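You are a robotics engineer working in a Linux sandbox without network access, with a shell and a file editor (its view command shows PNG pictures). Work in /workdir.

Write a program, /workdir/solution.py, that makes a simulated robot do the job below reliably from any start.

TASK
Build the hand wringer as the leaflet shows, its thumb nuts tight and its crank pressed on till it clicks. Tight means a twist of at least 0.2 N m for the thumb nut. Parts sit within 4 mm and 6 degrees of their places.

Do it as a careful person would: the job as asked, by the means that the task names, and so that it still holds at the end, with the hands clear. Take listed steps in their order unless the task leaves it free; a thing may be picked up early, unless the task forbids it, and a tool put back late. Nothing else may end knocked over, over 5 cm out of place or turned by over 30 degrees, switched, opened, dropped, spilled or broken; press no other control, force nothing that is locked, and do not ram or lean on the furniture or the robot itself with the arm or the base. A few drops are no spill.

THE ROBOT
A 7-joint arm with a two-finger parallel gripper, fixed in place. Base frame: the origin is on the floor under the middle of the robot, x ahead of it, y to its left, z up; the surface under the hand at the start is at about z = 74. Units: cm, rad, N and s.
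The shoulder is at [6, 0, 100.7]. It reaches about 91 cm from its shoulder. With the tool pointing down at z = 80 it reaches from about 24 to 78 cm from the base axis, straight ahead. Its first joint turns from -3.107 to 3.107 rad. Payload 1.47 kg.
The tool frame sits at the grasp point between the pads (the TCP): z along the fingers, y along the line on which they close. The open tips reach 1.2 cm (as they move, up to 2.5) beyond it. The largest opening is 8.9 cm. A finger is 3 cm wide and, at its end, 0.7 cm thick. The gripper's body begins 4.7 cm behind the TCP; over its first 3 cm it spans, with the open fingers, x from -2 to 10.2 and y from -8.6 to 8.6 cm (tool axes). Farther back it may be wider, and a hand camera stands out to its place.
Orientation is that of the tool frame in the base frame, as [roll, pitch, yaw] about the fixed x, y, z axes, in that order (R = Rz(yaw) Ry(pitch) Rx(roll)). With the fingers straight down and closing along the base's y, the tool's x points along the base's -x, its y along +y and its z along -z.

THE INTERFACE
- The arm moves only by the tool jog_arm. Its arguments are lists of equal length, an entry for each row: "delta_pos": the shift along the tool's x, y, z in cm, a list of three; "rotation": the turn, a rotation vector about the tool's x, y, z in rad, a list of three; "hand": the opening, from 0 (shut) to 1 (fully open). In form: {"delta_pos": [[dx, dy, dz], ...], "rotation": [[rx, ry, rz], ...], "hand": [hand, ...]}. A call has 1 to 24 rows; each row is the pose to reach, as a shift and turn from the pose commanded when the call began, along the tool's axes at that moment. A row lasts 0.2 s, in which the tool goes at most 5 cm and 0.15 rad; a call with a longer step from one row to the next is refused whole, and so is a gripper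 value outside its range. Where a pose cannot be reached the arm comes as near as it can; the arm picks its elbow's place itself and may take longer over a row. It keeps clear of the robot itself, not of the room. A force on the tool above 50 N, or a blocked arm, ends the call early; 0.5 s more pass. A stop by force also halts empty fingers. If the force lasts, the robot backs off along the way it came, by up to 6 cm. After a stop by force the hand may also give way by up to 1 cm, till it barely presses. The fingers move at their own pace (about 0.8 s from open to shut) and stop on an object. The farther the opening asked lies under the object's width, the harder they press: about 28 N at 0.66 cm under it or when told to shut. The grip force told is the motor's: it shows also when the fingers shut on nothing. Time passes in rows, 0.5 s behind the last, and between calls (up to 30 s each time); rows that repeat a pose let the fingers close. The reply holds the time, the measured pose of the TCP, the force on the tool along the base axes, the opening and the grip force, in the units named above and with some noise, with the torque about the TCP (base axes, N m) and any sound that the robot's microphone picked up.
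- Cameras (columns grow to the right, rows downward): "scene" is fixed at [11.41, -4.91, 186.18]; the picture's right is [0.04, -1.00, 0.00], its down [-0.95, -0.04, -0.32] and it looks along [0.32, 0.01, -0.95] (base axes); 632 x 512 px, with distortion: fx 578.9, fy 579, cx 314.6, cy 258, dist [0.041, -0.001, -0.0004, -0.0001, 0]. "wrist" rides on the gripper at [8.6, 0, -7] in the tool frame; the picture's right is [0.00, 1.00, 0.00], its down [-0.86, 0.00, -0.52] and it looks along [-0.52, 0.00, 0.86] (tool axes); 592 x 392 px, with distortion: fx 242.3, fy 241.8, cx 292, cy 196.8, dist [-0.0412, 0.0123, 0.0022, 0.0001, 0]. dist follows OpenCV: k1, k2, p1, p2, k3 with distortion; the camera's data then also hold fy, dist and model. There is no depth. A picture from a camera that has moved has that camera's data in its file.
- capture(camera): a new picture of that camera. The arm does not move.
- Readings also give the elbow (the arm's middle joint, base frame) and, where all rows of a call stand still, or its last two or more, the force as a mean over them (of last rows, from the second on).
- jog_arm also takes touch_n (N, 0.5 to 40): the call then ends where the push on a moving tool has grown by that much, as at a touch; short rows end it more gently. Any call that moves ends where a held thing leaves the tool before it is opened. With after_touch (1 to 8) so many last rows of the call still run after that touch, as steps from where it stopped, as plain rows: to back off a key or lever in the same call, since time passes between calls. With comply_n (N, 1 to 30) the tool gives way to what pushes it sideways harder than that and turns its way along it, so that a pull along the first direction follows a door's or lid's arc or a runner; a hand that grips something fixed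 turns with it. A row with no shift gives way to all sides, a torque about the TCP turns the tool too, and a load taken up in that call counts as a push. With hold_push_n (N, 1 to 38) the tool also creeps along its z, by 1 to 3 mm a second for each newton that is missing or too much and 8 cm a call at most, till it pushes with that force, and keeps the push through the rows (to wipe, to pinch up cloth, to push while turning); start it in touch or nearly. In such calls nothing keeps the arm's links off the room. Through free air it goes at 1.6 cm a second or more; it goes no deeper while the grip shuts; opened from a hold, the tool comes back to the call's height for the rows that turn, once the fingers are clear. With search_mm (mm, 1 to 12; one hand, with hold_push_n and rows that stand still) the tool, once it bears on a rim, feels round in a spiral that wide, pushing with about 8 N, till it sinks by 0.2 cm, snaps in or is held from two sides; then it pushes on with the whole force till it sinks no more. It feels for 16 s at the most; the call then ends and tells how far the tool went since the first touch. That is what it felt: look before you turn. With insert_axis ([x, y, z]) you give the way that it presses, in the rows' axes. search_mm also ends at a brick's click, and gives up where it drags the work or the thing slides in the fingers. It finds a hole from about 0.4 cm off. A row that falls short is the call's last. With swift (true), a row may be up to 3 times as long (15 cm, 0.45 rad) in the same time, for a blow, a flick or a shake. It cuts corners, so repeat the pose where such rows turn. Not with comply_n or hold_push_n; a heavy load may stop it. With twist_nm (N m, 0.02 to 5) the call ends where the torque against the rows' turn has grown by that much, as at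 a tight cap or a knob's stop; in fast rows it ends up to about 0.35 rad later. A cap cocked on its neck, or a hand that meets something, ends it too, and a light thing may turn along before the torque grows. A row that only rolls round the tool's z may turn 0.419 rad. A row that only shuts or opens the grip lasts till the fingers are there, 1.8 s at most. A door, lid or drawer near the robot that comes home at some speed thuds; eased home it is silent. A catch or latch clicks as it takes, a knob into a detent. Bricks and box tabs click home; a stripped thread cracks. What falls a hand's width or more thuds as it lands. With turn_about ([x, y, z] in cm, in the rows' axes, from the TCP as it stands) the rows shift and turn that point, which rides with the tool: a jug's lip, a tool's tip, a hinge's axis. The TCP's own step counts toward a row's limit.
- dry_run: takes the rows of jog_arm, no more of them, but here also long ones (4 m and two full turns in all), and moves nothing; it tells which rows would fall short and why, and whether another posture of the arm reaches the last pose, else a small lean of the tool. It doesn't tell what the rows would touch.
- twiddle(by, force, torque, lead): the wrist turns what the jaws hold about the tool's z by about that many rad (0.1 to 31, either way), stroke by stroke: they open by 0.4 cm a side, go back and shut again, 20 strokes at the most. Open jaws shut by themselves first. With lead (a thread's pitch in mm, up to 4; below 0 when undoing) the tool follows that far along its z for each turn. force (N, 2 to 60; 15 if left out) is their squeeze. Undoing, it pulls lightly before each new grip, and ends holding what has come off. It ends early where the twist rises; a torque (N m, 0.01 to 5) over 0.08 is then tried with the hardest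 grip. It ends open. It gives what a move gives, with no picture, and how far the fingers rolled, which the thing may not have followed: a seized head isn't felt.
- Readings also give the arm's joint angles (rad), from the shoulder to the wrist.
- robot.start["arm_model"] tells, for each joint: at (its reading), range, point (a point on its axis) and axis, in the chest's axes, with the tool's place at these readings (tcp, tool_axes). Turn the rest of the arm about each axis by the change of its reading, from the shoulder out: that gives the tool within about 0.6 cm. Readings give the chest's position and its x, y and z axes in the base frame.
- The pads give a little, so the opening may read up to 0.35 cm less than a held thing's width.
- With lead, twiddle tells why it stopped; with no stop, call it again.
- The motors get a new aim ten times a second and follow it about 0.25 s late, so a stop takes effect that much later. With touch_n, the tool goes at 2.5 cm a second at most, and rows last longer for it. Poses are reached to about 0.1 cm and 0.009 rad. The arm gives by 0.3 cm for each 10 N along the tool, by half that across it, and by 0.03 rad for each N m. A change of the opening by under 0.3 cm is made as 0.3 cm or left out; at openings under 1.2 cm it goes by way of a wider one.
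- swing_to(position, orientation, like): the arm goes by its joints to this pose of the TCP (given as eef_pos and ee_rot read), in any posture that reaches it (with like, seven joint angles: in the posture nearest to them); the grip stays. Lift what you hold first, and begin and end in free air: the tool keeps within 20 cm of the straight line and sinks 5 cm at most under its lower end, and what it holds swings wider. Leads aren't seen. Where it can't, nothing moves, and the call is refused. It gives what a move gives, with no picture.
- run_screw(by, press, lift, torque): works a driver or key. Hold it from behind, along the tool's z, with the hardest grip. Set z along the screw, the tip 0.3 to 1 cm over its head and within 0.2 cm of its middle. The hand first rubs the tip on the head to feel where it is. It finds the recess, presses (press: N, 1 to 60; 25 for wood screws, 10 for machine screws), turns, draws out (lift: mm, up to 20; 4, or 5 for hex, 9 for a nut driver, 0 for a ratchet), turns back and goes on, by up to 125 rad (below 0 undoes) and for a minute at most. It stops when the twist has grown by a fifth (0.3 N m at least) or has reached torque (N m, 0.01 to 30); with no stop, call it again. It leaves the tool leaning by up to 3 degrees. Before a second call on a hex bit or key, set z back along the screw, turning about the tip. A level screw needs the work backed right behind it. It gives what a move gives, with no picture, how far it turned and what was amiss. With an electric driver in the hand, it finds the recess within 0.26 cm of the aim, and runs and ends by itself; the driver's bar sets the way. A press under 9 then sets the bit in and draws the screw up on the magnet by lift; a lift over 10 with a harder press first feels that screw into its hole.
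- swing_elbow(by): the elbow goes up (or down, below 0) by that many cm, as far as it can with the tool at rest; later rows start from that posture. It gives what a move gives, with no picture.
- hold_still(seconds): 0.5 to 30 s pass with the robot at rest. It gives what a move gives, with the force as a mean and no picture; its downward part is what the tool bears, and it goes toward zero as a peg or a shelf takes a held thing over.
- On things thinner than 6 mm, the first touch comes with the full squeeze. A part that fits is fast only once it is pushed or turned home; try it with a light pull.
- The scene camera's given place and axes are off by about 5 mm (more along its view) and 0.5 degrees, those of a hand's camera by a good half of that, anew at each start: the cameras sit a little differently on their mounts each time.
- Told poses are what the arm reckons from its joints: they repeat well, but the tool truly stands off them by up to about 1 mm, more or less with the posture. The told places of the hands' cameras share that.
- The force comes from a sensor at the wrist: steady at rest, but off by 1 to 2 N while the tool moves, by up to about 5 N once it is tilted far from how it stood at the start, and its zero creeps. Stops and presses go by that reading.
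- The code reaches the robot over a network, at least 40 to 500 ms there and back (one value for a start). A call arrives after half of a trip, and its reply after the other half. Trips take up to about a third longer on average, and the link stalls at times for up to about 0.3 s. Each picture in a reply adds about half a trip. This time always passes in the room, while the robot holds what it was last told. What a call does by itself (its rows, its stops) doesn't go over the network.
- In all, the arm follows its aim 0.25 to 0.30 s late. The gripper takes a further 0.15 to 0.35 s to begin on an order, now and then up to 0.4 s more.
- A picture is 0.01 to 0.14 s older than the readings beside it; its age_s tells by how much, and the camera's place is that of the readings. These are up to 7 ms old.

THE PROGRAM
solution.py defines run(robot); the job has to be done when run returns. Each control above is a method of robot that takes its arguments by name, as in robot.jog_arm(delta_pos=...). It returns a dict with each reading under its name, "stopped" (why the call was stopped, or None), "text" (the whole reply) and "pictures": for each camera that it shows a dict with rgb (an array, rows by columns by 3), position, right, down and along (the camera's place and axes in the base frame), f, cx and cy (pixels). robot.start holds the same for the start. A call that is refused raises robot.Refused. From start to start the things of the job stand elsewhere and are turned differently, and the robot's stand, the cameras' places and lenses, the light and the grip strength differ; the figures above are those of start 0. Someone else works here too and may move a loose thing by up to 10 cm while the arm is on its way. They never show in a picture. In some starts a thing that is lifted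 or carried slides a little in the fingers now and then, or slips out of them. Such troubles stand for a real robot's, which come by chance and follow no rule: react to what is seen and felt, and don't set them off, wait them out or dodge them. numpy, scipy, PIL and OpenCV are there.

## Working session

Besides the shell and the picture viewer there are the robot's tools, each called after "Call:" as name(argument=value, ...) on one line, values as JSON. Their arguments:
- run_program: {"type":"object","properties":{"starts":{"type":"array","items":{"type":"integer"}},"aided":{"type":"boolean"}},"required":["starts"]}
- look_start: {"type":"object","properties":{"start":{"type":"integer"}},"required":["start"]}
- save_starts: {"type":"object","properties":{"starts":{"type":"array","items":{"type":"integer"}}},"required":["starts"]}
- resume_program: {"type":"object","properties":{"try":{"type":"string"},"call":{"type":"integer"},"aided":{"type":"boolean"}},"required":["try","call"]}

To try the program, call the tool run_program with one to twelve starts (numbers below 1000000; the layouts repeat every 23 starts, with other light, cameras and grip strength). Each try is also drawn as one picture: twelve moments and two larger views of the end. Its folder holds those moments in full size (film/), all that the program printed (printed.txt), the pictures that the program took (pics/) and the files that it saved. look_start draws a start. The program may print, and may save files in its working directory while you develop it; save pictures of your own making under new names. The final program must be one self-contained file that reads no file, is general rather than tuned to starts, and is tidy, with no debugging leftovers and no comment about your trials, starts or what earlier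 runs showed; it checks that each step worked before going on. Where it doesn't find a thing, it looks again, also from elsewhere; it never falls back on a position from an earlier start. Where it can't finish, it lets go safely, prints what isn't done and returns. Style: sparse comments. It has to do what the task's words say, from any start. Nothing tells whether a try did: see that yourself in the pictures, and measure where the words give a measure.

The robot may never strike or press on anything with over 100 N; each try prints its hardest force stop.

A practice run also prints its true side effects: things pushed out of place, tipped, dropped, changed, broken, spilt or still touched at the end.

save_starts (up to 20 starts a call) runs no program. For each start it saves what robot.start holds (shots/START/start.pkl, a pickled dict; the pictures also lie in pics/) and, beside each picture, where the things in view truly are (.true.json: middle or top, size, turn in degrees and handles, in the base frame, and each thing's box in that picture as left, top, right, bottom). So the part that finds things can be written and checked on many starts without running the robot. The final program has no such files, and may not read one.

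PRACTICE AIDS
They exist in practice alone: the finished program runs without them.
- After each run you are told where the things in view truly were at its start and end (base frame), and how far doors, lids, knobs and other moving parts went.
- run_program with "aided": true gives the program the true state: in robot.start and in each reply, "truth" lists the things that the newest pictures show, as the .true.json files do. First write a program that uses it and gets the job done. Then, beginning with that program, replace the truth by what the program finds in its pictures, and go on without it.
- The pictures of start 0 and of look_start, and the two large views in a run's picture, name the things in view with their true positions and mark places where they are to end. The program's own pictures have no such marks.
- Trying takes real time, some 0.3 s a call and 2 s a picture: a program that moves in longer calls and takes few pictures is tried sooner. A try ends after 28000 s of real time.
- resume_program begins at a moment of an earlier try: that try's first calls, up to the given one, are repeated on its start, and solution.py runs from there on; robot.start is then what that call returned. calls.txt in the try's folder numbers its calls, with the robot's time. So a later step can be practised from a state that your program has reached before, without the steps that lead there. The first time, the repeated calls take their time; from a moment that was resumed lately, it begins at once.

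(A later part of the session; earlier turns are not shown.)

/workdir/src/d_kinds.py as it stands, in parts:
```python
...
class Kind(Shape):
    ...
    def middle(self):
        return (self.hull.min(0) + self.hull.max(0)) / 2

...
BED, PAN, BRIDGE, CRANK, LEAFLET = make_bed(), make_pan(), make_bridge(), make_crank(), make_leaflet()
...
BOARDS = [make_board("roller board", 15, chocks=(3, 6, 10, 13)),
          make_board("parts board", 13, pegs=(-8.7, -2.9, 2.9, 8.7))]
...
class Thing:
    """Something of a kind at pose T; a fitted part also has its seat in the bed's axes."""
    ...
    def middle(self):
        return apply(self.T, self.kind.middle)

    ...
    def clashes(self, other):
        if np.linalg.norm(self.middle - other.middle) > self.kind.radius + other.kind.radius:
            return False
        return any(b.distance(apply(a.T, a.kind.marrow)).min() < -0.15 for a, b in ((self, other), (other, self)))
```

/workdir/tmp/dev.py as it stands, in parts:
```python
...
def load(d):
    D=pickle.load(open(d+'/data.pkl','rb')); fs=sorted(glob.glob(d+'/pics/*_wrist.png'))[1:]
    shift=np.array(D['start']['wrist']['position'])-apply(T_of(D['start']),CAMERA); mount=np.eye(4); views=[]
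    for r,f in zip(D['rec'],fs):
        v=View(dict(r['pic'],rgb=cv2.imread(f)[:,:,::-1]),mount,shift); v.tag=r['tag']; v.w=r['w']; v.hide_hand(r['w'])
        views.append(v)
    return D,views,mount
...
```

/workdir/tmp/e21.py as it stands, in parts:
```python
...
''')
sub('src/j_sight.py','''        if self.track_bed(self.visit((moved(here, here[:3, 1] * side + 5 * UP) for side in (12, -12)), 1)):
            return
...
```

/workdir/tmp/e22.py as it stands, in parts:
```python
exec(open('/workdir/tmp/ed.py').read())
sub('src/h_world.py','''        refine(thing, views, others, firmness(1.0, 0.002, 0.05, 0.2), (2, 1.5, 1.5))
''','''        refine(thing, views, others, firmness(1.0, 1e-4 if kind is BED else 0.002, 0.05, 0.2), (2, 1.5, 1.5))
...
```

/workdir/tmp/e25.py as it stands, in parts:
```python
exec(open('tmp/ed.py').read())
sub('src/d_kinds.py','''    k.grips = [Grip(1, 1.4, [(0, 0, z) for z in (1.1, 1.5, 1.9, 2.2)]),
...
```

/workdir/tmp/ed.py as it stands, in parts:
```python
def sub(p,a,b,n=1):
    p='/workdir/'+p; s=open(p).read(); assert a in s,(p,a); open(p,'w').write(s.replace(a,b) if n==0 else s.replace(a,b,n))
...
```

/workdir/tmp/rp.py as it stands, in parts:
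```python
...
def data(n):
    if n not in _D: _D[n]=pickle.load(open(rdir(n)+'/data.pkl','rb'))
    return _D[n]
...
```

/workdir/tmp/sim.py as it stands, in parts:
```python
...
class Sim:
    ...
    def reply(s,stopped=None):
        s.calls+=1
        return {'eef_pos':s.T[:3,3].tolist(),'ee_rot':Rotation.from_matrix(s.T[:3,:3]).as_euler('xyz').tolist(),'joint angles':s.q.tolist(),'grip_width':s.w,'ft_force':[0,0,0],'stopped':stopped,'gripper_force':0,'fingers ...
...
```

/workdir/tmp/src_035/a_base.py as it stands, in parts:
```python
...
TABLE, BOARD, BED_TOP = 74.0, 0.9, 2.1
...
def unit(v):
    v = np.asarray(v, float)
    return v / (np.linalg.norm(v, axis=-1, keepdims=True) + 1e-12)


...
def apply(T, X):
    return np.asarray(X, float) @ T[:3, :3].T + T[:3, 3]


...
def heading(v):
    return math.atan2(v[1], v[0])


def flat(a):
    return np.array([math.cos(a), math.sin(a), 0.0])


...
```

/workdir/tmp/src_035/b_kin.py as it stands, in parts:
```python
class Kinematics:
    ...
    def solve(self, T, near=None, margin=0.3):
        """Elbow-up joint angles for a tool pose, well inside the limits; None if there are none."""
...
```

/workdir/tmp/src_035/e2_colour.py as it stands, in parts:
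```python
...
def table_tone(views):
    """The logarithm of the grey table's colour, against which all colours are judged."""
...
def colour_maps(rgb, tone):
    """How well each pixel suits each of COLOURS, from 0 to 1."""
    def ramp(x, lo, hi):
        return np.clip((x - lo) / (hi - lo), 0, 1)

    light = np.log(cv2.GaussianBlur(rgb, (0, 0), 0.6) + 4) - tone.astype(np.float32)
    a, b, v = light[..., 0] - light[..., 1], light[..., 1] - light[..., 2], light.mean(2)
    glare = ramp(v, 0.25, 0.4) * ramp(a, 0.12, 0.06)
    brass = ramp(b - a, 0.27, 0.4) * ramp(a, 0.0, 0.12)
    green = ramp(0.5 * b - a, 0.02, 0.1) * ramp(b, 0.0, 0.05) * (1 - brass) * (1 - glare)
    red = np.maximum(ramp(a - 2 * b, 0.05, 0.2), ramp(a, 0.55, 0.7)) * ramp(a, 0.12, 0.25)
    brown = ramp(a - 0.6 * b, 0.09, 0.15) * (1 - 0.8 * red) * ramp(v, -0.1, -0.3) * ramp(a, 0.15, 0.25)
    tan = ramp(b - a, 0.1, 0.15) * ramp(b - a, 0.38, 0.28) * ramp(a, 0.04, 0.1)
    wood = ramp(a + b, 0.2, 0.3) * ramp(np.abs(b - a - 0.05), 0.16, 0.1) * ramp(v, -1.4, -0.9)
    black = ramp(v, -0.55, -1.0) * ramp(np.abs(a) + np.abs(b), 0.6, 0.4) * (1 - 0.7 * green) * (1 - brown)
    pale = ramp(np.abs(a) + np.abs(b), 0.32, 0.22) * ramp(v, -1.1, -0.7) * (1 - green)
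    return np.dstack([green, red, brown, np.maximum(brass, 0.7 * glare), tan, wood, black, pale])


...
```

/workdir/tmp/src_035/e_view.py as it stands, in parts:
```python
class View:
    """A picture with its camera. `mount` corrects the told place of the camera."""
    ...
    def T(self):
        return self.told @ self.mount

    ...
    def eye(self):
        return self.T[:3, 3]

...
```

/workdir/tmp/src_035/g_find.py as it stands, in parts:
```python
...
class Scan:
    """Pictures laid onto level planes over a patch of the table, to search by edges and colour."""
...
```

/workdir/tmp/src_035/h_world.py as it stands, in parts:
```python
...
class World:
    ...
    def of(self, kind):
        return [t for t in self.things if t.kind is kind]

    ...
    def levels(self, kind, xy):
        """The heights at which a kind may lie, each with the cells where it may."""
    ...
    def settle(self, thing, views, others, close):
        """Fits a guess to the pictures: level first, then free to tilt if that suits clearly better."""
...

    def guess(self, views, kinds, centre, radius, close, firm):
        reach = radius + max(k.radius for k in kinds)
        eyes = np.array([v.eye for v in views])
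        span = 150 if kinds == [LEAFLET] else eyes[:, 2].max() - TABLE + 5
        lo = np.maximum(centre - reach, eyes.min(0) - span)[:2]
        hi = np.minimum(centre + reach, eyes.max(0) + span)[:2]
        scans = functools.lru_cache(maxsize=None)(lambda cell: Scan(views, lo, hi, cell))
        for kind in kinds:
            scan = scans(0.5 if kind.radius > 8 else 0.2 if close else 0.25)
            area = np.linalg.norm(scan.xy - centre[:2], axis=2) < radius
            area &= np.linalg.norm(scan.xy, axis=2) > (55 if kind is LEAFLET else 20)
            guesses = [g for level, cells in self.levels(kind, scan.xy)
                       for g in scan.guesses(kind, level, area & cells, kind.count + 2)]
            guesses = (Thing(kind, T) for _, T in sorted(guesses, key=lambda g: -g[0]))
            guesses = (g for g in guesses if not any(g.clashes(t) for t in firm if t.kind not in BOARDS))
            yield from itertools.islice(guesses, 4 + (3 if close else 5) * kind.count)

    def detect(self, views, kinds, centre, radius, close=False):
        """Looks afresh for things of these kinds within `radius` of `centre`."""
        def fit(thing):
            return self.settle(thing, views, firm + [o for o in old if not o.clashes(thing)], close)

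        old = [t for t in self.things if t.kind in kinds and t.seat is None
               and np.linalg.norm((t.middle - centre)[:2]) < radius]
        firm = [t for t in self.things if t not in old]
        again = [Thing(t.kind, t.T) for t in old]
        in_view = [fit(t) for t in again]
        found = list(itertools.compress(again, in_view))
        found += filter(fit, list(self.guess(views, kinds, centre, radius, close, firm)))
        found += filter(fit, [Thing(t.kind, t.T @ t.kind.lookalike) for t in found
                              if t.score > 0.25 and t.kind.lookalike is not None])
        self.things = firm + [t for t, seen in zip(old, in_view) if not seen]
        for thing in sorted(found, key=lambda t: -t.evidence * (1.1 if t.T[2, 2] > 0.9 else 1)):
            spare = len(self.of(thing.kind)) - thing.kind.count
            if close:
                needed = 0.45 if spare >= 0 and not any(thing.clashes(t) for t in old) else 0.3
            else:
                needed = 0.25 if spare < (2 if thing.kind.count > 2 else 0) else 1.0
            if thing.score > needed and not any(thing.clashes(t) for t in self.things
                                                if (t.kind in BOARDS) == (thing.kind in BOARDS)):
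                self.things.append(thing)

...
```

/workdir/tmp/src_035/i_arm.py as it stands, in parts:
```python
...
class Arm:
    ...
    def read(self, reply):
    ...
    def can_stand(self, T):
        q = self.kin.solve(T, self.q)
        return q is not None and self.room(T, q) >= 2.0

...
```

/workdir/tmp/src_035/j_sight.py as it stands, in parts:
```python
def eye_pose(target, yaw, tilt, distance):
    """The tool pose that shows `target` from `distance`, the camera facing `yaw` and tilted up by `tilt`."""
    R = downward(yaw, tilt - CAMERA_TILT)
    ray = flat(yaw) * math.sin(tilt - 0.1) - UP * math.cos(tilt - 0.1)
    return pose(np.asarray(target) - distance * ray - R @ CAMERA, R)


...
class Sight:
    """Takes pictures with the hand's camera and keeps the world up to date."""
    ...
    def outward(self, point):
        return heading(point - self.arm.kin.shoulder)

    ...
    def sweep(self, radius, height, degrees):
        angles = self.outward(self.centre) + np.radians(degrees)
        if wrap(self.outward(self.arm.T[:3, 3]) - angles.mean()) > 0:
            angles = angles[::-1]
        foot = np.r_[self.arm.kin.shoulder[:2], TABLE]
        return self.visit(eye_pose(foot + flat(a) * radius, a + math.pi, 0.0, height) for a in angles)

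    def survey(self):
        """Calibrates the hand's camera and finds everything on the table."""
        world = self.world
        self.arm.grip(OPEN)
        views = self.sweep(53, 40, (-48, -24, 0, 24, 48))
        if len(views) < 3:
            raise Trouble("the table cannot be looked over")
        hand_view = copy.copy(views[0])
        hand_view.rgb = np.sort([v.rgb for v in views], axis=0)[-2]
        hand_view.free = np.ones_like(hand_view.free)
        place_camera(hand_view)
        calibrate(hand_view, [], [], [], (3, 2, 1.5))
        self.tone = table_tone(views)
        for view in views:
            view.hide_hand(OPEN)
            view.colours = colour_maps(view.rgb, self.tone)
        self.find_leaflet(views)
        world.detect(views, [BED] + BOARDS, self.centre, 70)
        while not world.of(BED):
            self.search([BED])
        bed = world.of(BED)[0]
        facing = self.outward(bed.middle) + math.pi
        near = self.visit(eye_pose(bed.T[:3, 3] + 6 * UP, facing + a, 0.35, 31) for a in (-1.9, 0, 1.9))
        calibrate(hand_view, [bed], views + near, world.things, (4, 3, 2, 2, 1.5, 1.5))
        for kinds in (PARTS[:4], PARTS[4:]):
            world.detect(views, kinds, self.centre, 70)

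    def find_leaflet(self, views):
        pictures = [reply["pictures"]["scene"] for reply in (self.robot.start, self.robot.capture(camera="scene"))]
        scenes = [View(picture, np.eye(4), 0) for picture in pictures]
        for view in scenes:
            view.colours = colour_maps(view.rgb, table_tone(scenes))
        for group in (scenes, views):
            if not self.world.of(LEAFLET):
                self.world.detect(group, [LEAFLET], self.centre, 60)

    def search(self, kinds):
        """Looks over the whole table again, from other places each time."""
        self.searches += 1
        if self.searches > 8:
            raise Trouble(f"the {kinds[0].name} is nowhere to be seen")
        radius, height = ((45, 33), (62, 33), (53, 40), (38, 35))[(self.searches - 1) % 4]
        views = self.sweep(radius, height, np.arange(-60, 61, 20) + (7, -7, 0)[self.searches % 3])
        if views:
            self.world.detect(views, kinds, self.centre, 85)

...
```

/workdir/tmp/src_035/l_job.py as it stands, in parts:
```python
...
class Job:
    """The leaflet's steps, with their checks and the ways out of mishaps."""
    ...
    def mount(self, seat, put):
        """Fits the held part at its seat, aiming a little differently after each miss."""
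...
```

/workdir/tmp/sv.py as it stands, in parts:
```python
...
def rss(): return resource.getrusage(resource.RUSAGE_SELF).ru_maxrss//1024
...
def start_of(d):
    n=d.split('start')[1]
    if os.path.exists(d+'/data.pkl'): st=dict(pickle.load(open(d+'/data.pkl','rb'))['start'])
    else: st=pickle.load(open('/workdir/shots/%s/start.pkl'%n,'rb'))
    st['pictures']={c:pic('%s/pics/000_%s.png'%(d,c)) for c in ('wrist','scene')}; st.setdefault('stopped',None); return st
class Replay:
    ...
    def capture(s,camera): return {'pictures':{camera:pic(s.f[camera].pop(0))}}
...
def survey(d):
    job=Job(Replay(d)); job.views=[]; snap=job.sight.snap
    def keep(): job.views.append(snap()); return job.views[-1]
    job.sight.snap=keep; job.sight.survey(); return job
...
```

View /workdir/tmp/o.png

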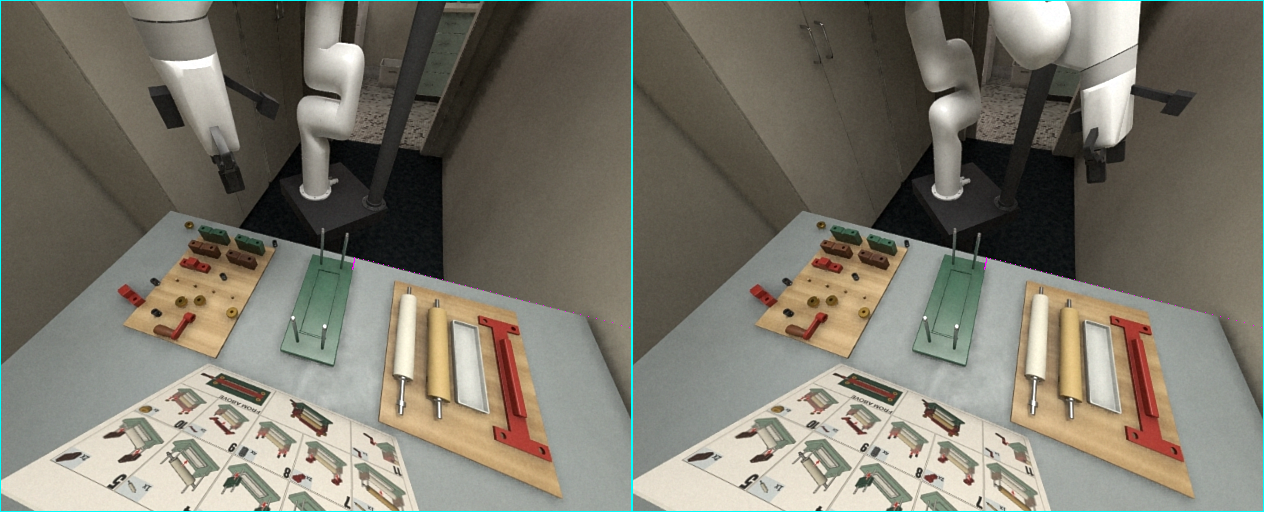

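```bash
cd /workdir && ls shots | wc -l; cat > tmp/cams.py <<'EOF'
import glob,json,re,numpy as np,sys
seen={}
for f in glob.glob('/workdir/shots/*/pics/000_scene.json')+glob.glob('/workdir/runs/*/pics/000_scene.json'):
    n=int(re.search(r'(\d+)/pics',f).group(1)); seen[n]=json.load(open(f))
rows=[]
for n,c in sorted(seen.items()):
    e,a=np.array(c['position']),np.array(c['along']); p=e+a*(74-e[2])/a[2]; rows.append((n,n%23,*e,*p[:2],np.degrees(np.arctan2(p[1],p[0]-6)),c['f'],a[2]))
R=np.array(rows); print(len(R)); np.set_printoptions(precision=1,suppress=True,linewidth=150)
print(np.percentile(R[:,2:],[0,5,25,50,75,95,100],axis=0))
far=R[np.hypot(R[:,2],R[:,3])>50]; print(len(far)); print(far[:25])
EOF
python3 tmp/cams.py; python3 - <<'EOF'
import json
print(open('/workdir/shots/23004/pics/000_scene.true.json').read()[:300])
print(sorted({t['name'] for t in json.load(open('/workdir/shots/23004/pics/000_scene.true.json'))}) if isinstance(json.load(open('/workdir/shots/23004/pics/000_scene.true.json')),list) else '')
EOF
```

```text
30
122
[[-16.4 -83.  129.3  21.7 -14.6 -16.1 219.6  -1. ]
 [ -8.  -65.3 141.8  36.7  -4.1  -5.8 499.3  -1. ]
 [ 12.1 -47.9 152.1  40.6   5.7   7.5 532.7  -0.8]
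 [ 47.4 -33.1 162.3  43.5  34.3  42.8 560.5  -0.8]
 [ 58.3 -21.2 172.2  48.7  41.   49.  598.4  -0.7]
 [ 72.1  53.2 193.3  54.6  45.6  55.  682.4  -0.6]
 [ 81.8  69.9 202.5  59.3  50.2  61.7 682.4  -0.6]]
101
[[  1.    1.   55.9 -24.1 168.4  46.3  43.6  47.3 592.2  -0.8]
 [  2.    2.   55.7 -31.8 163.6  38.5  34.9  47.1 507.5  -0.8]
 [  3.    3.   -8.  -55.  148.6  47.8   5.6   7.6 598.7  -0.7]
 [  5.    5.   72.1 -38.4 154.6  53.8  34.1  35.5 514.7  -0.7]
 [  6.    6.   65.3 -43.2 197.1  42.5  32.3  41.5 682.4  -0.8]
 [  7.    7.   50.6 -49.4 191.1  44.2  45.6  50.1 682.4  -0.8]
 [  8.    8.   21.1 -60.9 163.2  44.5  -3.8  -5.6 535.3  -0.8]
 [  9.    9.   -2.5 -56.  153.4  54.9   0.2   0.2 613.1  -0.7]
 [ 10.   10.   44.1 -54.7 192.6  38.2  36.1  48.3 682.4  -0.8]
 [ 11.   11.  -16.4 -48.  146.7  56.6   4.6   5.2 682.4  -0.6]
 [ 12.   12.   48.9 -25.8 162.8  42.5  42.6  49.4 533.7  -0.8]
 [ 13.   13.   57.7 -38.6 151.6  40.6  37.1  47.  593.2  -0.7]
 [ 14.   14.   55.2 -38.2 145.1  43.7  39.6  46.4 650.5  -0.7]
 [ 15.   15.   11.  -74.8 147.8  45.2  -4.1  -6.  512.5  -0.7]
 [ 16.   16.   55.5 -27.  160.8  51.7  41.2  42.  547.9  -0.8]
 [ 17.   17.   52.5 -33.1 160.8  37.7  37.2  49.6 575.7  -0.8]
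 [ 18.   18.    5.8 -77.1 197.2  43.5  -3.9  -6.  682.4  -0.8]
 [ 20.   20.   54.2 -41.1 155.8  48.7  37.6  41.4 657.2  -0.7]
 [ 21.   21.   61.6 -20.7 167.4  40.2  38.1  48.  538.3  -0.8]
 [ 23.    0.   20.2 -79.7 149.9  47.   -4.7  -6.6 535.9  -0.7]
 [ 25.    2.   47.9 -28.5 168.4  38.3  33.4  45.9 542.1  -0.8]
 [ 48.    2.   69.4 -37.  152.1  48.9  37.3  41.  529.6  -0.7]
 [ 92.    0.   -5.2 -72.4 142.8  55.7  -3.9  -4.5 655.7  -0.6]
 [ 94.    2.   62.4 -49.6 193.7  38.   34.2  46.9 682.4  -0.8]
 [ 95.    3.  -12.2 -57.5 141.2  55.7   2.3   2.7 658.8  -0.6]]
{"time_s": 0.0, "things": [{"name": "wringer bed", "centre": [26.9, 44.4, 82.5], "size": [29.0, 13.0, 17.1], "yaw": 48.0, "tilt": 0, "foot_top_z": [74.0, 91.1], "box": [280, 228, 354, 367]}, {"name": "drip pan", "centre": [4.6, 71.8, 75.7], "size": [18.0, 5.6, 1.6], "yaw": 45.0, "tilt": 0, "foot_top
```

Call:
save_starts(starts=[100003,131071,162007,193939,224737,255511,286543,317503,348511,379009,410009,441011,472019,503039,534047,565049,596053,627059,658069,689077])

```text
shots/100003: start.pkl, pics/000_scene.true.json, pics/000_wrist.true.json
shots/131071: start.pkl, pics/000_scene.true.json, pics/000_wrist.true.json
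shots/162007: start.pkl, pics/000_scene.true.json, pics/000_wrist.true.json
shots/193939: start.pkl, pics/000_scene.true.json, pics/000_wrist.true.json
shots/224737: start.pkl, pics/000_scene.true.json, pics/000_wrist.true.json
shots/255511: start.pkl, pics/000_scene.true.json, pics/000_wrist.true.json
shots/286543: start.pkl, pics/000_scene.true.json, pics/000_wrist.true.json
shots/317503: start.pkl, pics/000_scene.true.json, pics/000_wrist.true.json
shots/348511: start.pkl, pics/000_scene.true.json, pics/000_wrist.true.json
shots/379009: start.pkl, pics/000_scene.true.json, pics/000_wrist.true.json
shots/410009: start.pkl, pics/000_scene.true.json, pics/000_wrist.true.json
shots/441011: start.pkl, pics/000_scene.true.json, pics/000_wrist.true.json
shots/472019: start.pkl, pics/000_scene.true.json, pics/000_wrist.true.json
shots/503039: start.pkl, pics/000_scene.true.json, pics/000_wrist.true.json
shots/534047: start.pkl, pics/000_scene.true.json, pics/000_wrist.true.json
shots/565049: start.pkl, pics/000_scene.true.json, pics/000_wrist.true.json
shots/596053: start.pkl, pics/000_scene.true.json, pics/000_wrist.true.json
shots/627059: start.pkl, pics/000_scene.true.json, pics/000_wrist.true.json
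shots/658069: start.pkl, pics/000_scene.true.json, pics/000_wrist.true.json
shots/689077: start.pkl, pics/000_scene.true.json, pics/000_wrist.true.json
```

Call:
save_starts(starts=[700001,700002,700003,700004,700005,700006,700007,700008,700009,700010,700011,700012,700013,700014,700015,700016,700017,700018,700019,700020])

```text
shots/700001: start.pkl, pics/000_scene.true.json, pics/000_wrist.true.json
shots/700002: start.pkl, pics/000_scene.true.json, pics/000_wrist.true.json
shots/700003: start.pkl, pics/000_scene.true.json, pics/000_wrist.true.json
shots/700004: start.pkl, pics/000_scene.true.json, pics/000_wrist.true.json
shots/700005: start.pkl, pics/000_scene.true.json, pics/000_wrist.true.json
shots/700006: start.pkl, pics/000_scene.true.json, pics/000_wrist.true.json
shots/700007: start.pkl, pics/000_scene.true.json, pics/000_wrist.true.json
shots/700008: start.pkl, pics/000_scene.true.json, pics/000_wrist.true.json
shots/700009: start.pkl, pics/000_scene.true.json, pics/000_wrist.true.json
shots/700010: start.pkl, pics/000_scene.true.json, pics/000_wrist.true.json
shots/700011: start.pkl, pics/000_scene.true.json, pics/000_wrist.true.json
shots/700012: start.pkl, pics/000_scene.true.json, pics/000_wrist.true.json
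shots/700013: start.pkl, pics/000_scene.true.json, pics/000_wrist.true.json
shots/700014: start.pkl, pics/000_scene.true.json, pics/000_wrist.true.json
shots/700015: start.pkl, pics/000_scene.true.json, pics/000_wrist.true.json
shots/700016: start.pkl, pics/000_scene.true.json, pics/000_wrist.true.json
shots/700017: start.pkl, pics/000_scene.true.json, pics/000_wrist.true.json
shots/700018: start.pkl, pics/000_scene.true.json, pics/000_wrist.true.json
shots/700019: start.pkl, pics/000_scene.true.json, pics/000_wrist.true.json
shots/700020: start.pkl, pics/000_scene.true.json, pics/000_wrist.true.json
```

Call:
save_starts(starts=[800001,800002,800003,800004,800005,800006,800007,800008,800009,800010,800011,800012,800013,800014,800015,800016,800017,800018,800019,800020])

```text
shots/800001: start.pkl, pics/000_scene.true.json, pics/000_wrist.true.json
shots/800002: start.pkl, pics/000_scene.true.json, pics/000_wrist.true.json
shots/800003: start.pkl, pics/000_scene.true.json, pics/000_wrist.true.json
shots/800004: start.pkl, pics/000_scene.true.json, pics/000_wrist.true.json
shots/800005: start.pkl, pics/000_scene.true.json, pics/000_wrist.true.json
shots/800006: start.pkl, pics/000_scene.true.json, pics/000_wrist.true.json
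shots/800007: start.pkl, pics/000_scene.true.json, pics/000_wrist.true.json
shots/800008: start.pkl, pics/000_scene.true.json, pics/000_wrist.true.json
shots/800009: start.pkl, pics/000_scene.true.json, pics/000_wrist.true.json
shots/800010: start.pkl, pics/000_scene.true.json, pics/000_wrist.true.json
shots/800011: start.pkl, pics/000_scene.true.json, pics/000_wrist.true.json
shots/800012: start.pkl, pics/000_scene.true.json, pics/000_wrist.true.json
shots/800013: start.pkl, pics/000_scene.true.json, pics/000_wrist.true.json
shots/800014: start.pkl, pics/000_scene.true.json, pics/000_wrist.true.json
shots/800015: start.pkl, pics/000_scene.true.json, pics/000_wrist.true.json
shots/800016: start.pkl, pics/000_scene.true.json, pics/000_wrist.true.json
shots/800017: start.pkl, pics/000_scene.true.json, pics/000_wrist.true.json
shots/800018: start.pkl, pics/000_scene.true.json, pics/000_wrist.true.json
shots/800019: start.pkl, pics/000_scene.true.json, pics/000_wrist.true.json
shots/800020: start.pkl, pics/000_scene.true.json, pics/000_wrist.true.json
```

```bash
cd /workdir && cat >> tmp/cams.py <<'EOF'
print('odd'); odd=R[(R[:,3]>-5)&(R[:,2]>25)|(R[:,3]>20)|(R[:,8]<450)]; print(odd)
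EOF
python3 tmp/cams.py | sed -n '1,8p;/odd/,$p'; cat > tmp/lfl.py <<'EOF'
__name__='x'
exec(open('/workdir/tmp/dev.py').read())
out={}
for f in sorted(glob.glob('/workdir/runs/03[0-5]_*/data.pkl')):
    n=int(f.split('start')[1].split('/')[0]); D=pickle.load(open(f,'rb'))
    s=[s for s in D['snaps'] if len(s['things'])>10]
    if not s: continue
    th={t[0]:t for t in s[0]['things']}
    if 'leaflet' not in th: print(n,'no leaflet'); continue
    out.setdefault(n%23,[]).append((n,th['leaflet'][1],th['leaflet'][2],th['bed'][1],[th[b][1] for b in ('roller board','parts board') if b in th]))
for l,v in sorted(out.items()):
    M=np.array([apply(x[1],LEAFLET.middle)[:2] for x in v]); T=v[0][1]; m=M[0]
    print(l,len(v),np.median(M,0),'spread %.1f'%np.ptp(M,axis=0).max(),'yaw %.0f out %.0f r %.0f'%(math.degrees(heading(T[:3,0])),math.degrees(heading(m-[6,0])),np.linalg.norm(m)),'s',np.array([x[2] for x in v]).min().round(2),'boards',[len(x[4]) for x in v])
pickle.dump({l:v[0][1:] for l,v in out.items()},open('/workdir/tmp/leaflets.pkl','wb'))
EOF
python3 tmp/lfl.py
```

```text
182
[[-37.  -83.  122.1  21.7 -14.6 -16.1 219.6  -1. ]
 [ -8.5 -68.8 141.6  36.7  -4.7  -6.5 499.3  -0.9]
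 [ 11.6 -49.4 151.3  40.4   5.7   7.7 533.9  -0.8]
 [ 41.8 -35.8 161.3  43.7  34.1  43.  566.8  -0.8]
 [ 55.7 -22.5 173.4  48.4  40.   49.  604.3  -0.7]
 [ 72.1  50.1 197.3  54.3  45.9  55.1 682.4  -0.6]
 [ 82.3  69.9 203.6  59.3  74.2  64.5 682.4  -0.4]]
odd
[[    22.      22.      -3.5     38.5    184.8     33.4     39.3     55.1    559.8     -0.9]
 [    96.       4.      -0.1     29.5    188.4     34.4     45.9     58.3    540.1     -0.9]
 [   100.       8.      18.4     20.4    186.6     47.7      9.5     12.9    574.6     -1. ]
 [   101.       9.       3.9     54.4    173.1     50.8     18.      21.9    643.8     -0.9]
 [   103.      11.      -4.2     69.8    163.3     50.6     15.1     18.7    560.9     -0.8]
 [   233.       3.       4.1     48.1    172.3     48.5      8.7     11.6    569.2     -0.9]
 [   264.      11.      -9.6     69.9    159.5     52.3     15.4     18.4    563.8     -0.7]
 [   274.      21.      29.6     14.1    188.2     40.9     39.4     48.4    603.8     -1. ]
 [   276.       0.       4.2     41.4    172.1     48.4      4.3      5.8    606.      -0.9]
 [   301.       2.      28.5      9.1    188.9     37.      34.4     48.     587.8     -1. ]
 [   307.       8.       9.4     56.9    169.7     50.2      3.5      4.5    464.9     -0.8]
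 [   337.      15.      -5.3     50.2    164.9     54.6      3.7      4.4    561.3     -0.8]
 [   340.      18.      -1.      53.4    163.9     50.6      3.1      4.     575.1     -0.8]
 [ 13802.       2.      -3.3     24.2    184.6     34.9     42.1     55.5    588.      -0.9]
 [ 23004.       4.      39.9     64.8    129.3     21.7     29.1     61.7    219.6     -0.8]
 [ 46009.       9.      -7.      57.5    164.5     52.8     12.9     15.4    573.5     -0.8]
 [255511.       4.     -29.4     50.6    174.6     35.8     48.5     58.4    478.9     -0.8]
 [441011.       9.      22.1    -64.8    145.4     43.9      2.7      4.     256.4     -0.7]
 [700004.      22.     -37.      34.8    163.2     36.2     42.3     54.4    557.5     -0.8]
 [700013.       8.      16.6     30.1    184.6     49.5      7.3      9.5    585.2     -0.9]
 [800004.      18.       4.1     46.9    171.3     49.5      3.2      4.3    577.3     -0.8]
 [800020.      11.       3.9     62.6    173.5     52.1     13.2     15.9    509.2     -0.8]]
0 2 [75.81 -1.82] spread 1.2 yaw 1 out -2 r 76 s 0.64 boards [2, 2]
1 2 [54.36 66.69] spread 0.5 yaw 46 out 54 r 86 s 0.72 boards [2, 2]
2 2 [54.16 58.35] spread 1.8 yaw 45 out 51 r 79 s 0.74 boards [2, 2]
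3 2 [74.46  8.42] spread 1.4 yaw -0 out 7 r 76 s 0.58 boards [2, 2]
4 2 [47.62 66.82] spread 2.4 yaw 45 out 58 r 81 s 0.6 boards [2, 2]
5 2 [61.55 60.53] spread 2.4 yaw 44 out 48 r 87 s 0.73 boards [2, 2]
6 2 [61.99 60.47] spread 0.8 yaw 46 out 47 r 87 s 0.58 boards [2, 2]
7 2 [58.11 70.9 ] spread 1.4 yaw 47 out 54 r 92 s 0.6 boards [2, 2]
8 2 [74.79  7.18] spread 1.4 yaw -1 out 6 r 74 s 0.76 boards [2, 2]
9 2 [76.33 12.36] spread 0.9 yaw 0 out 10 r 78 s 0.72 boards [2, 2]
10 2 [54.48 59.19] spread 0.5 yaw 46 out 51 r 80 s 0.65 boards [2, 2]
11 2 [75.22 18.33] spread 1.4 yaw 0 out 15 r 78 s 0.78 boards [2, 2]
12 4 [58.73 70.39] spread 2.6 yaw 44 out 53 r 89 s 0.7 boards [2, 2, 2, 2]
13 2 [57.9  63.42] spread 1.5 yaw 47 out 51 r 86 s 0.69 boards [2, 2]
14 2 [60.79 65.34] spread 1.2 yaw 46 out 50 r 90 s 0.74 boards [2, 2]
15 2 [75.52  3.34] spread 1.6 yaw 1 out 3 r 76 s 0.65 boards [2, 2]
16 3 [53.92 67.18] spread 2.9 yaw 45 out 54 r 84 s 0.68 boards [2, 2, 2]
17 2 [53.78 61.16] spread 4.1 yaw 45 out 51 r 80 s 0.49 boards [2, 2]
18 2 [75.51  3.29] spread 2.1 yaw 1 out 4 r 76 s 0.75 boards [2, 2]
19 3 [50.68 71.15] spread 0.8 yaw 46 out 58 r 86 s 0.77 boards [2, 2, 2]
20 2 [61.99 59.04] spread 1.8 yaw 44 out 47 r 86 s 0.63 boards [2, 2]
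21 2 [58.87 61.7 ] spread 0.4 yaw 46 out 49 r 86 s 0.66 boards [2, 2]
22 3 [53.   58.95] spread 1.9 yaw 45 out 51 r 79 s 0.66 boards [2, 2, 2]
```

```bash
cd /workdir && cat > tmp/mem.py <<'EOF'
__name__='x'
exec(open('/workdir/tmp/sv.py').read())
import tracemalloc; tracemalloc.start()
def hook(cls,name,label):
    f=getattr(cls,name)
    def g(s,*a,**k):
        tracemalloc.reset_peak(); c0=tracemalloc.get_traced_memory()[0]; t=time.time(); r=f(s,*a,**k); c,p=tracemalloc.get_traced_memory()
        print(label(s,*a),'before %d after %d peak %d rss %d t%.1f'%(c0>>20,c>>20,p>>20,rss(),time.time()-t)); return r
    setattr(cls,name,g)
hook(Scan,'guesses',lambda s,k,l,a,m:'%s %s layers %d cells %d'%(k.name,s.xy.shape[:2],len(s.layers),np.sum(a)))
survey('/workdir/runs/'+sys.argv[1])
EOF
export OMP_NUM_THREADS=1 OPENBLAS_NUM_THREADS=1; python3 tmp/mem.py 036_start50610
```

```text
leaflet (343, 343) layers 50 cells 26234 before 103 after 237 peak 277 rss 376 t2.5
bed (280, 284) layers 4 cells 53160 before 79 after 87 peak 102 rss 376 t0.2
roller board (280, 284) layers 5 cells 53160 before 87 after 88 peak 102 rss 376 t0.1
parts board (280, 284) layers 5 cells 53160 before 88 after 88 peak 93 rss 376 t0.1
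bridge (280, 284) layers 3 cells 47382 before 109 after 115 peak 130 rss 376 t0.2
bridge (280, 284) layers 6 cells 9708 before 115 after 120 peak 136 rss 376 t0.2
drive roller (280, 284) layers 11 cells 47382 before 120 after 129 peak 153 rss 376 t0.7
drive roller (280, 284) layers 14 cells 9708 before 129 after 135 peak 152 rss 376 t0.3
idle roller (280, 284) layers 14 cells 47382 before 135 after 135 peak 138 rss 376 t0.0
idle roller (280, 284) layers 14 cells 9708 before 135 after 135 peak 138 rss 376 t0.0
drip pan (280, 284) layers 14 cells 47382 before 135 after 135 peak 155 rss 376 t0.1
drip pan (280, 284) layers 14 cells 9708 before 135 after 135 peak 139 rss 376 t0.0
pedestal block (542, 546) layers 5 cells 189601 before 114 after 148 peak 211 rss 376 t1.0
pedestal block (542, 546) layers 10 cells 38794 before 148 after 181 peak 242 rss 376 t0.9
wooden block (542, 546) layers 12 cells 189343 before 181 after 195 peak 250 rss 376 t0.4
wooden block (542, 546) layers 12 cells 38460 before 195 after 195 peak 204 rss 376 t0.0
pressure block (542, 546) layers 15 cells 189180 before 195 after 215 peak 272 rss 381 t0.6
pressure block (542, 546) layers 19 cells 38264 before 215 after 243 peak 301 rss 420 t0.8
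crank (542, 546) layers 24 cells 189201 before 243 after 276 peak 342 rss 467 t1.0
crank (542, 546) layers 26 cells 38298 before 276 after 290 peak 356 rss 477 t0.6
thumb nut (542, 546) layers 26 cells 184596 before 290 after 290 peak 304 rss 477 t0.1
thumb nut (542, 546) layers 26 cells 32874 before 290 after 290 peak 304 rss 477 t0.0
spring (542, 546) layers 28 cells 184331 before 290 after 304 peak 364 rss 484 t0.4
spring (542, 546) layers 28 cells 32635 before 304 after 304 peak 312 rss 484 t0.0
```

```bash
cd /workdir && cat > tmp/svall.py <<'EOF'
# svall.py TAG PART: replay all recorded surveys, store things
__name__='x'
exec(open('/workdir/tmp/sv.py').read())
ds=[d for d in sorted(glob.glob('/workdir/runs/03[0-9]_*')) if os.path.exists(d+'/data.pkl') or os.path.exists('/workdir/shots/%s/start.pkl'%d.split('start')[1])]
out={}
for d in ds[int(sys.argv[2])::2]:
    t=time.process_time()
    try: job=survey(d); out[d]=([(x.kind.name,x.T,x.score) for x in job.world.things],time.process_time()-t,job.sight.mount.copy(),rss())
    except Exception as e: print(d,repr(e))
    job=None
pickle.dump(out,open('/workdir/tmp/sv_%s_%s.pkl'%tuple(sys.argv[1:3]),'wb')); print(len(out),'rss',rss())
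EOF
export OMP_NUM_THREADS=1 OPENBLAS_NUM_THREADS=1; ls -d runs/03[0-9]_*/data.pkl | wc -l; rm -rf tmp/src_036; cp -r src tmp/src_036; (python3 tmp/svall.py old 0 > tmp/a.txt 2>&1 &); python3 tmp/svall.py old 1; sleep 20; cat tmp/a.txt
```

```text
51
26 rss 1364
/workdir/runs/031_start275 FileNotFoundError(2, 'No such file or directory')
26 rss 1286
```

```bash
cd /workdir && diff -r src tmp/src_036 && ls tmp/sv_old_* && cat > tmp/e26.py <<'EOF'
exec(open('tmp/ed.py').read())
s=open('src/h_world.py').read()
a=s.index("    def guess(self, views"); b=s.index("    def detect(self")
s=s[:a]+'''    def guess(self, views, kinds, centre, radius, close, firm):
        """The likeliest things of these kinds within `radius` of `centre`, sought patch by patch."""
        margin, eyes = max(k.radius for k in kinds), np.array([v.eye for v in views])
        cell = 0.5 if margin > 8 else 0.2 if close else 0.25
        span = 150 if kinds == [LEAFLET] else eyes[:, 2].max() - TABLE + 5
        lo = np.maximum(centre - radius, eyes.min(0) - span)[:2]
        hi = np.minimum(centre + radius, eyes.max(0) + span)[:2]
        borders = [np.linspace(a, b, int(max(0.0, b - a) / (200 * cell)) + 2) for a, b in zip(lo, hi)]
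        found = collections.defaultdict(list)
        for patch in itertools.product(*(zip(b, b[1:]) for b in borders)):
            a, b = np.transpose(patch)
            scan = Scan(views, a - margin, np.maximum(a, b) + margin, cell)
            area = (np.linalg.norm(scan.xy - centre[:2], axis=2) < radius) & (np.linalg.norm(scan.xy, axis=2) > 20)
            area &= ((scan.xy >= a) & (scan.xy < b)).all(2)
            for kind in kinds if area.any() else ():
                for level, cells in self.levels(kind, scan.xy):
                    found[kind] += scan.guesses(kind, level, area & cells, kind.count + 2)
        for kind in kinds:
            guesses = (Thing(kind, T) for _, T in sorted(found[kind], key=lambda g: -g[0]))
            guesses = (g for g in guesses if not any(g.clashes(t) for t in firm if t.kind not in BOARDS))
            yield from itertools.islice(guesses, 4 + (3 if close else 5) * kind.count)

'''+s[b:]
open('src/h_world.py','w').write(s)
sub('src/e2_colour.py','wood, black, pale])','wood, black, pale]).astype(np.float16)')
EOF
python3 tmp/e26.py && cat > tmp/lf2.py <<'EOF'
__name__='x'
exec(open('/workdir/tmp/sv.py').read())
REF=pickle.load(open('/workdir/tmp/leaflets.pkl','rb'))
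ds=[d for d in sorted(glob.glob('/workdir/runs/03[2-9]_*')) if os.path.exists(d+'/data.pkl') or os.path.exists('/workdir/shots/%s/start.pkl'%d.split('start')[1])]
class Done(Exception): pass
def fl(s,views):
    world=s.world; world.detect(views,[BED]+BOARDS,s.centre,70)
    centre=np.mean([t.middle for t in world.things],0); outward=flat(s.outward(centre)); ref=apply(REF[n%23][0],LEAFLET.middle)
    pictures=[reply["pictures"]["scene"] for reply in (s.robot.start,s.robot.capture(camera="scene"))]
    scenes=[View(p,np.eye(4),0) for p in pictures]
    for v in scenes: v.colours=colour_maps(v.rgb,table_tone(scenes))
    line='%d n%d off %.0f'%(n,len(world.things),np.linalg.norm((centre+30*outward-ref)[:2]))
    for group in (scenes,views):
        c=[]
        for g in world.guess(group,[LEAFLET],centre+30*outward,30,False,world.things):
            if g.T[:3,0]@outward>0.8 and world.settle(g,group,world.things,False):
                h=Thing(LEAFLET,g.T); ok=world.settle(h,views,world.things,False) if group is scenes else True
                c.append((g.evidence,'d%.1f s%.2f e%.0f'%(np.linalg.norm(g.middle-ref),g.score,g.evidence)+(' (w d%.1f s%.2f e%.0f)'%(np.linalg.norm(h.middle-ref),h.score,h.evidence) if group is scenes else '')))
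        line+=' | '+'; '.join(x[1] for x in sorted(c)[::-1][:1 if group is scenes else 2])
    print(line,flush=True); raise Done
Sight.find_leaflet=fl
for d in ds[int(sys.argv[1])::2]:
    n=int(d.split('start')[1])
    try: survey(d)
    except Done: pass
EOF
export OMP_NUM_THREADS=1 OPENBLAS_NUM_THREADS=1; (python3 tmp/lf2.py 0 > tmp/a.txt 2>&1 &); python3 tmp/lf2.py 1; sleep 12; cat tmp/a.txt
```

```text
tmp/sv_old_0.pkl
tmp/sv_old_1.pkl
301 n3 off 6 | d0.0 s0.74 e141 (w d1.1 s0.84 e149) | d1.1 s0.84 e149
303 n3 off 9 | d0.0 s0.84 e187 (w d0.6 s0.67 e100) | 
305 n3 off 2 | d0.1 s0.72 e149 (w d2.4 s0.62 e79) | 
308 n3 off 8 | d0.0 s0.72 e150 (w d2.0 s0.75 e148) | d1.9 s0.74 e147
311 n3 off 7 | d0.0 s0.71 e143 (w d1.6 s0.76 e83) | 
315 n3 off 6 | d3.1 s0.74 e158 (w d1.3 s0.70 e97) | 
329 n3 off 4 | d1.9 s0.71 e149 (w d2.4 s0.65 e67) | 
334 n3 off 6 | d2.9 s0.71 e147 (w d1.0 s0.68 e71) | 
337 n3 off 1 | d1.6 s0.66 e131 (w d1.7 s0.71 e145) | 
340 n3 off 4 | d2.2 s0.73 e157 (w d1.7 s0.77 e158) | 
342 n3 off 2 | d2.1 s0.79 e163 (w d1.4 s0.79 e109) | 
344 n3 off 5 | d1.5 s0.73 e155 (w d1.4 s0.67 e108) | d9.9 s0.41 e50
341 n3 off 8 | d0.4 s0.64 e130 (w d1.7 s0.61 e75) | 
347 n3 off 6 | d1.9 s0.81 e179 (w d1.2 s0.85 e148) | d1.2 s0.85 e147
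349 n3 off 9 | d3.0 s0.61 e119 (w d1.3 s0.65 e98) | d5.2 s0.57 e85
351 n3 off 1 | d1.0 s0.63 e126 (w d2.3 s0.71 e94) | 
354 n3 off 8 | d1.1 s0.79 e171 (w d2.1 s0.68 e134) | d2.1 s0.69 e138; d2.1 s0.69 e138
357 n3 off 7 | d2.6 s0.82 e179 (w d2.2 s0.70 e73) | 
361 n3 off 6 | d2.2 s0.68 e142 (w d1.2 s0.80 e108) | 
50610 n3 off 5 | d1.1 s0.73 e156 (w d0.3 s0.73 e122) | d24.1 s0.18 e-1; d22.9 s0.09 e-17
300 n3 off 6 | d0.2 s0.77 e167 (w d1.5 s0.77 e111) | 
302 n3 off 5 | d0.0 s0.59 e116 (w d0.9 s0.62 e116) | 
304 n3 off 3 | d1.3 s0.64 e131 (w d3.3 s0.67 e98) | 
307 n3 off 8 | d0.0 s0.78 e166 (w d1.2 s0.79 e166) | d1.2 s0.78 e163
309 n3 off 5 | d0.0 s0.74 e158 (w d0.7 s0.69 e118) | d24.8 s0.20 e5
313 n3 off 4 | d0.1 s0.71 e148 (w d0.5 s0.56 e59) | 
322 n3 off 2 | d1.3 s0.64 e130 (w d1.5 s0.80 e169) | 
333 n3 off 6 | d1.6 s0.78 e171 (w d1.5 s0.63 e112) | d1.5 s0.61 e109; d1.5 s0.61 e108
335 n3 off 3 | d1.8 s0.77 e165 (w d2.1 s0.74 e102) | 
339 n3 off 4 | d2.5 s0.59 e112 (w d0.4 s0.68 e109) | d0.8 s0.83 e140
341 n3 off 8 | d1.1 s0.77 e168 (w d0.5 s0.70 e89) | 
343 n3 off 3 | d0.5 s0.73 e155 (w d1.1 s0.78 e110) | 
334 n3 off 6 | d2.9 s0.70 e144 (w d1.0 s0.65 e67) | 
346 n3 off 6 | d0.5 s0.78 e171 (w d1.4 s0.56 e71) | 
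348 n3 off 5 | d1.7 s0.71 e149 (w d1.1 s0.83 e175) | 
350 n3 off 2 | d2.5 s0.80 e174 (w d3.1 s0.78 e114) | 
353 n3 off 7 | d1.5 s0.76 e162 (w d1.1 s0.75 e155) | d1.1 s0.77 e157; d1.1 s0.75 e154
355 n3 off 5 | d0.4 s0.63 e126 (w d0.8 s0.64 e104) | 
359 n3 off 4 | d1.4 s0.82 e173 (w d0.4 s0.60 e57) | 
23004 n3 off 10 |  | 
```

```bash
cd /workdir && cat > tmp/e27.py <<'EOF'
exec(open('tmp/ed.py').read())
sub('src/h_world.py','''            guesses = (g for g in guesses if not any(g.clashes(t) for t in firm if t.kind not in BOARDS))
''','''            guesses = (g for g in guesses if not any(g.clashes(t) for t in firm if t.kind not in BOARDS)
                       and (kind is not LEAFLET or g.T[:2, 0] @ unit(g.middle[:2]) > 0.7))
''')
sub('src/j_sight.py','''        self.find_leaflet(views)
        world.detect(views, [BED] + BOARDS, self.centre, 70)
        while not world.of(BED):
            self.search([BED])
        bed = world.of(BED)[0]
''','''        world.detect(views, [BED] + BOARDS, self.centre, 70)
        while not world.of(BED):
            self.search([BED] + BOARDS)
        self.centre[:2] = np.mean([t.middle[:2] for t in world.things], axis=0)
        self.find_leaflet(views)
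        bed = world.of(BED)[0]
''')
s=open('src/j_sight.py').read()
a=s.index("    def find_leaflet("); b=s.index("    def search(")
s=s[:a]+'''    def find_leaflet(self, views):
        """Finds the leaflet behind the work, from high above or else with the scene camera."""
        behind = self.centre + 30 * flat(self.outward(self.centre))
        self.world.detect(views + self.sweep(66, 54, (-10, 10)), [LEAFLET], behind, 25)
        if not self.world.of(LEAFLET):
            view = View(self.robot.capture(camera="scene")["pictures"]["scene"], np.eye(4), 0)
            view.colours = colour_maps(view.rgb, table_tone([view]))
            self.world.detect([view], [LEAFLET], behind, 40)

'''+s[b:]
open('src/j_sight.py','w').write(s)
EOF
python3 tmp/e27.py && bash tmp/mk.sh && tail -22 tmp/wrap.py | cut -c1-220; python3 - <<'EOF'
__name__='x'
exec(open('/workdir/tmp/sv.py').read())
job=Job(Replay('/workdir/runs/036_start23004')); a=job.arm
for r,h in ((66,54),(70,54),(62,54),(66,58)):
    T=eye_pose(np.r_[a.kin.shoulder[:2],TABLE]+flat(.8)*r,.8+math.pi,0,h); print(r,h,T[:3,3],a.kin.solve(T,a.q),a.can_stand(T))
EOF
```

```text
ok
_hook(Sight, 'check_load', lambda s, v: s.arm.grasp, lambda s, r, m, v: '%s s%.2f d%s a%s %s' % (r, s.arm.load.score, apply(inv(s.arm.grasp), s.arm.load.kind.middle) - apply(inv(m), s.arm.load.kind.middle), np.degrees(ro
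_hook(Sight, 'memorise', lambda s: s.arm.grasp, lambda s, r, m: 'd%s a%s %s' % (apply(inv(s.arm.grasp), s.arm.load.kind.middle) - apply(inv(m), s.arm.load.kind.middle), np.degrees(rotvec(s.arm.grasp[:3, :3].T @ m[:3, :3]
def _plan(s, p, m, t, *a, **k):
    if not p: return 'NONE'
    take, put = p; ln = lambda T: math.degrees(math.acos(np.clip(-T[2, 2], -1, 1))) * np.sign(-T[2, 0] + 1e-9)
    return '%.1f+%.1f w%.1f/%.1f/%.1f l%.0f/%.0f p%s drop %.1f' % (take.cost, put.cost, take.width, take.opening, put.opening, ln(t.T @ take.grasp), ln(put.goal @ take.grasp), apply(take.grasp, (0, 0, tip(take.width))).r
_hook(Planner, 'plan', None, _plan)
_hook(Job, 'step', lambda s, k, seat: L('STEP', k.name, seat[:3, 3], 'call', _S['calls']), lambda s, r, m, k, seat: 'done')
for _n in ('pick', 'set_down', 'mount', 'lay_aside', 'hang', 'drag', 'wiggle', 'settle_bridge', 'check_nuts'): _hook(Job, _n, lambda s, *a, _n=_n: L('>', _n))
for _n in ('lower', 'start_thread', 'press_on'): _hook(Job, _n, lambda s, T, *a: L('> to', T[:3, 3]), lambda s, r, m, T, *a: '%s left %s' % (r, (s.arm.T - T)[:3, 3]))
_hook(Job, 'tighten', None, lambda s, r, m, n, a: '%s left %s' % (r, (s.arm.T - s.over(n, 99))[:3, 3]))
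_init = Job.__init__
def _init2(self, robot): _init(self, robot); _S['job'] = self
Job.__init__ = _init2
_run = run
def run(robot):
    t0 = time.time()
    try: _run(_Rec(robot))
    except Exception: L(traceback.format_exc()); print(traceback.format_exc()[-500:])
    st = {k: v for k, v in robot.start.items() if k != 'pictures'}
    pickle.dump(dict(snaps=_SNAPS, start=st, end=_state(_S['job'])), open('data.pkl', 'wb'))
    L('END real %.0f cpu %.0f' % (time.time() - t0, time.process_time()))
66 54 [ 45.59  40.79 117.28] [ 0.8  -0.09  0.    1.76 -0.    0.92  0.  ] True
70 54 [ 48.38  43.66 117.28] [ 0.8   0.05 -0.    1.6  -0.    0.94  0.  ] True
62 54 [ 42.81  37.92 117.28] [ 0.8  -0.22  0.    1.9  -0.    0.92  0.  ] True
66 58 [ 45.32  40.5  121.26] [ 0.8  -0.08  0.    1.63 -0.    1.04  0.  ] True
```

```bash
cd /workdir && sed -i "s/L('END real %.0f cpu %.0f' % (time.time() - t0, time.process_time()))/import resource; L('END real %.0f cpu %.0f rss %d' % (time.time() - t0, time.process_time(), resource.getrusage(0).ru_maxrss \/\/ 1024))/" tmp/wrap.py && sed -i 's/self.sweep(66, 54, (-10, 10))/self.sweep(68, 54, (-10, 10))/' src/j_sight.py && bash tmp/mk.sh && cat >> solution.py <<'EOF'
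Job.build = lambda s: s.sight.survey()
EOF
tail -3 solution.py
```

```text
ok
    pickle.dump(dict(snaps=_SNAPS, start=st, end=_state(_S['job'])), open('data.pkl', 'wb'))
    import resource; L('END real %.0f cpu %.0f rss %d' % (time.time() - t0, time.process_time(), resource.getrusage(0).ru_maxrss // 1024))
Job.build = lambda s: s.sight.survey()
```

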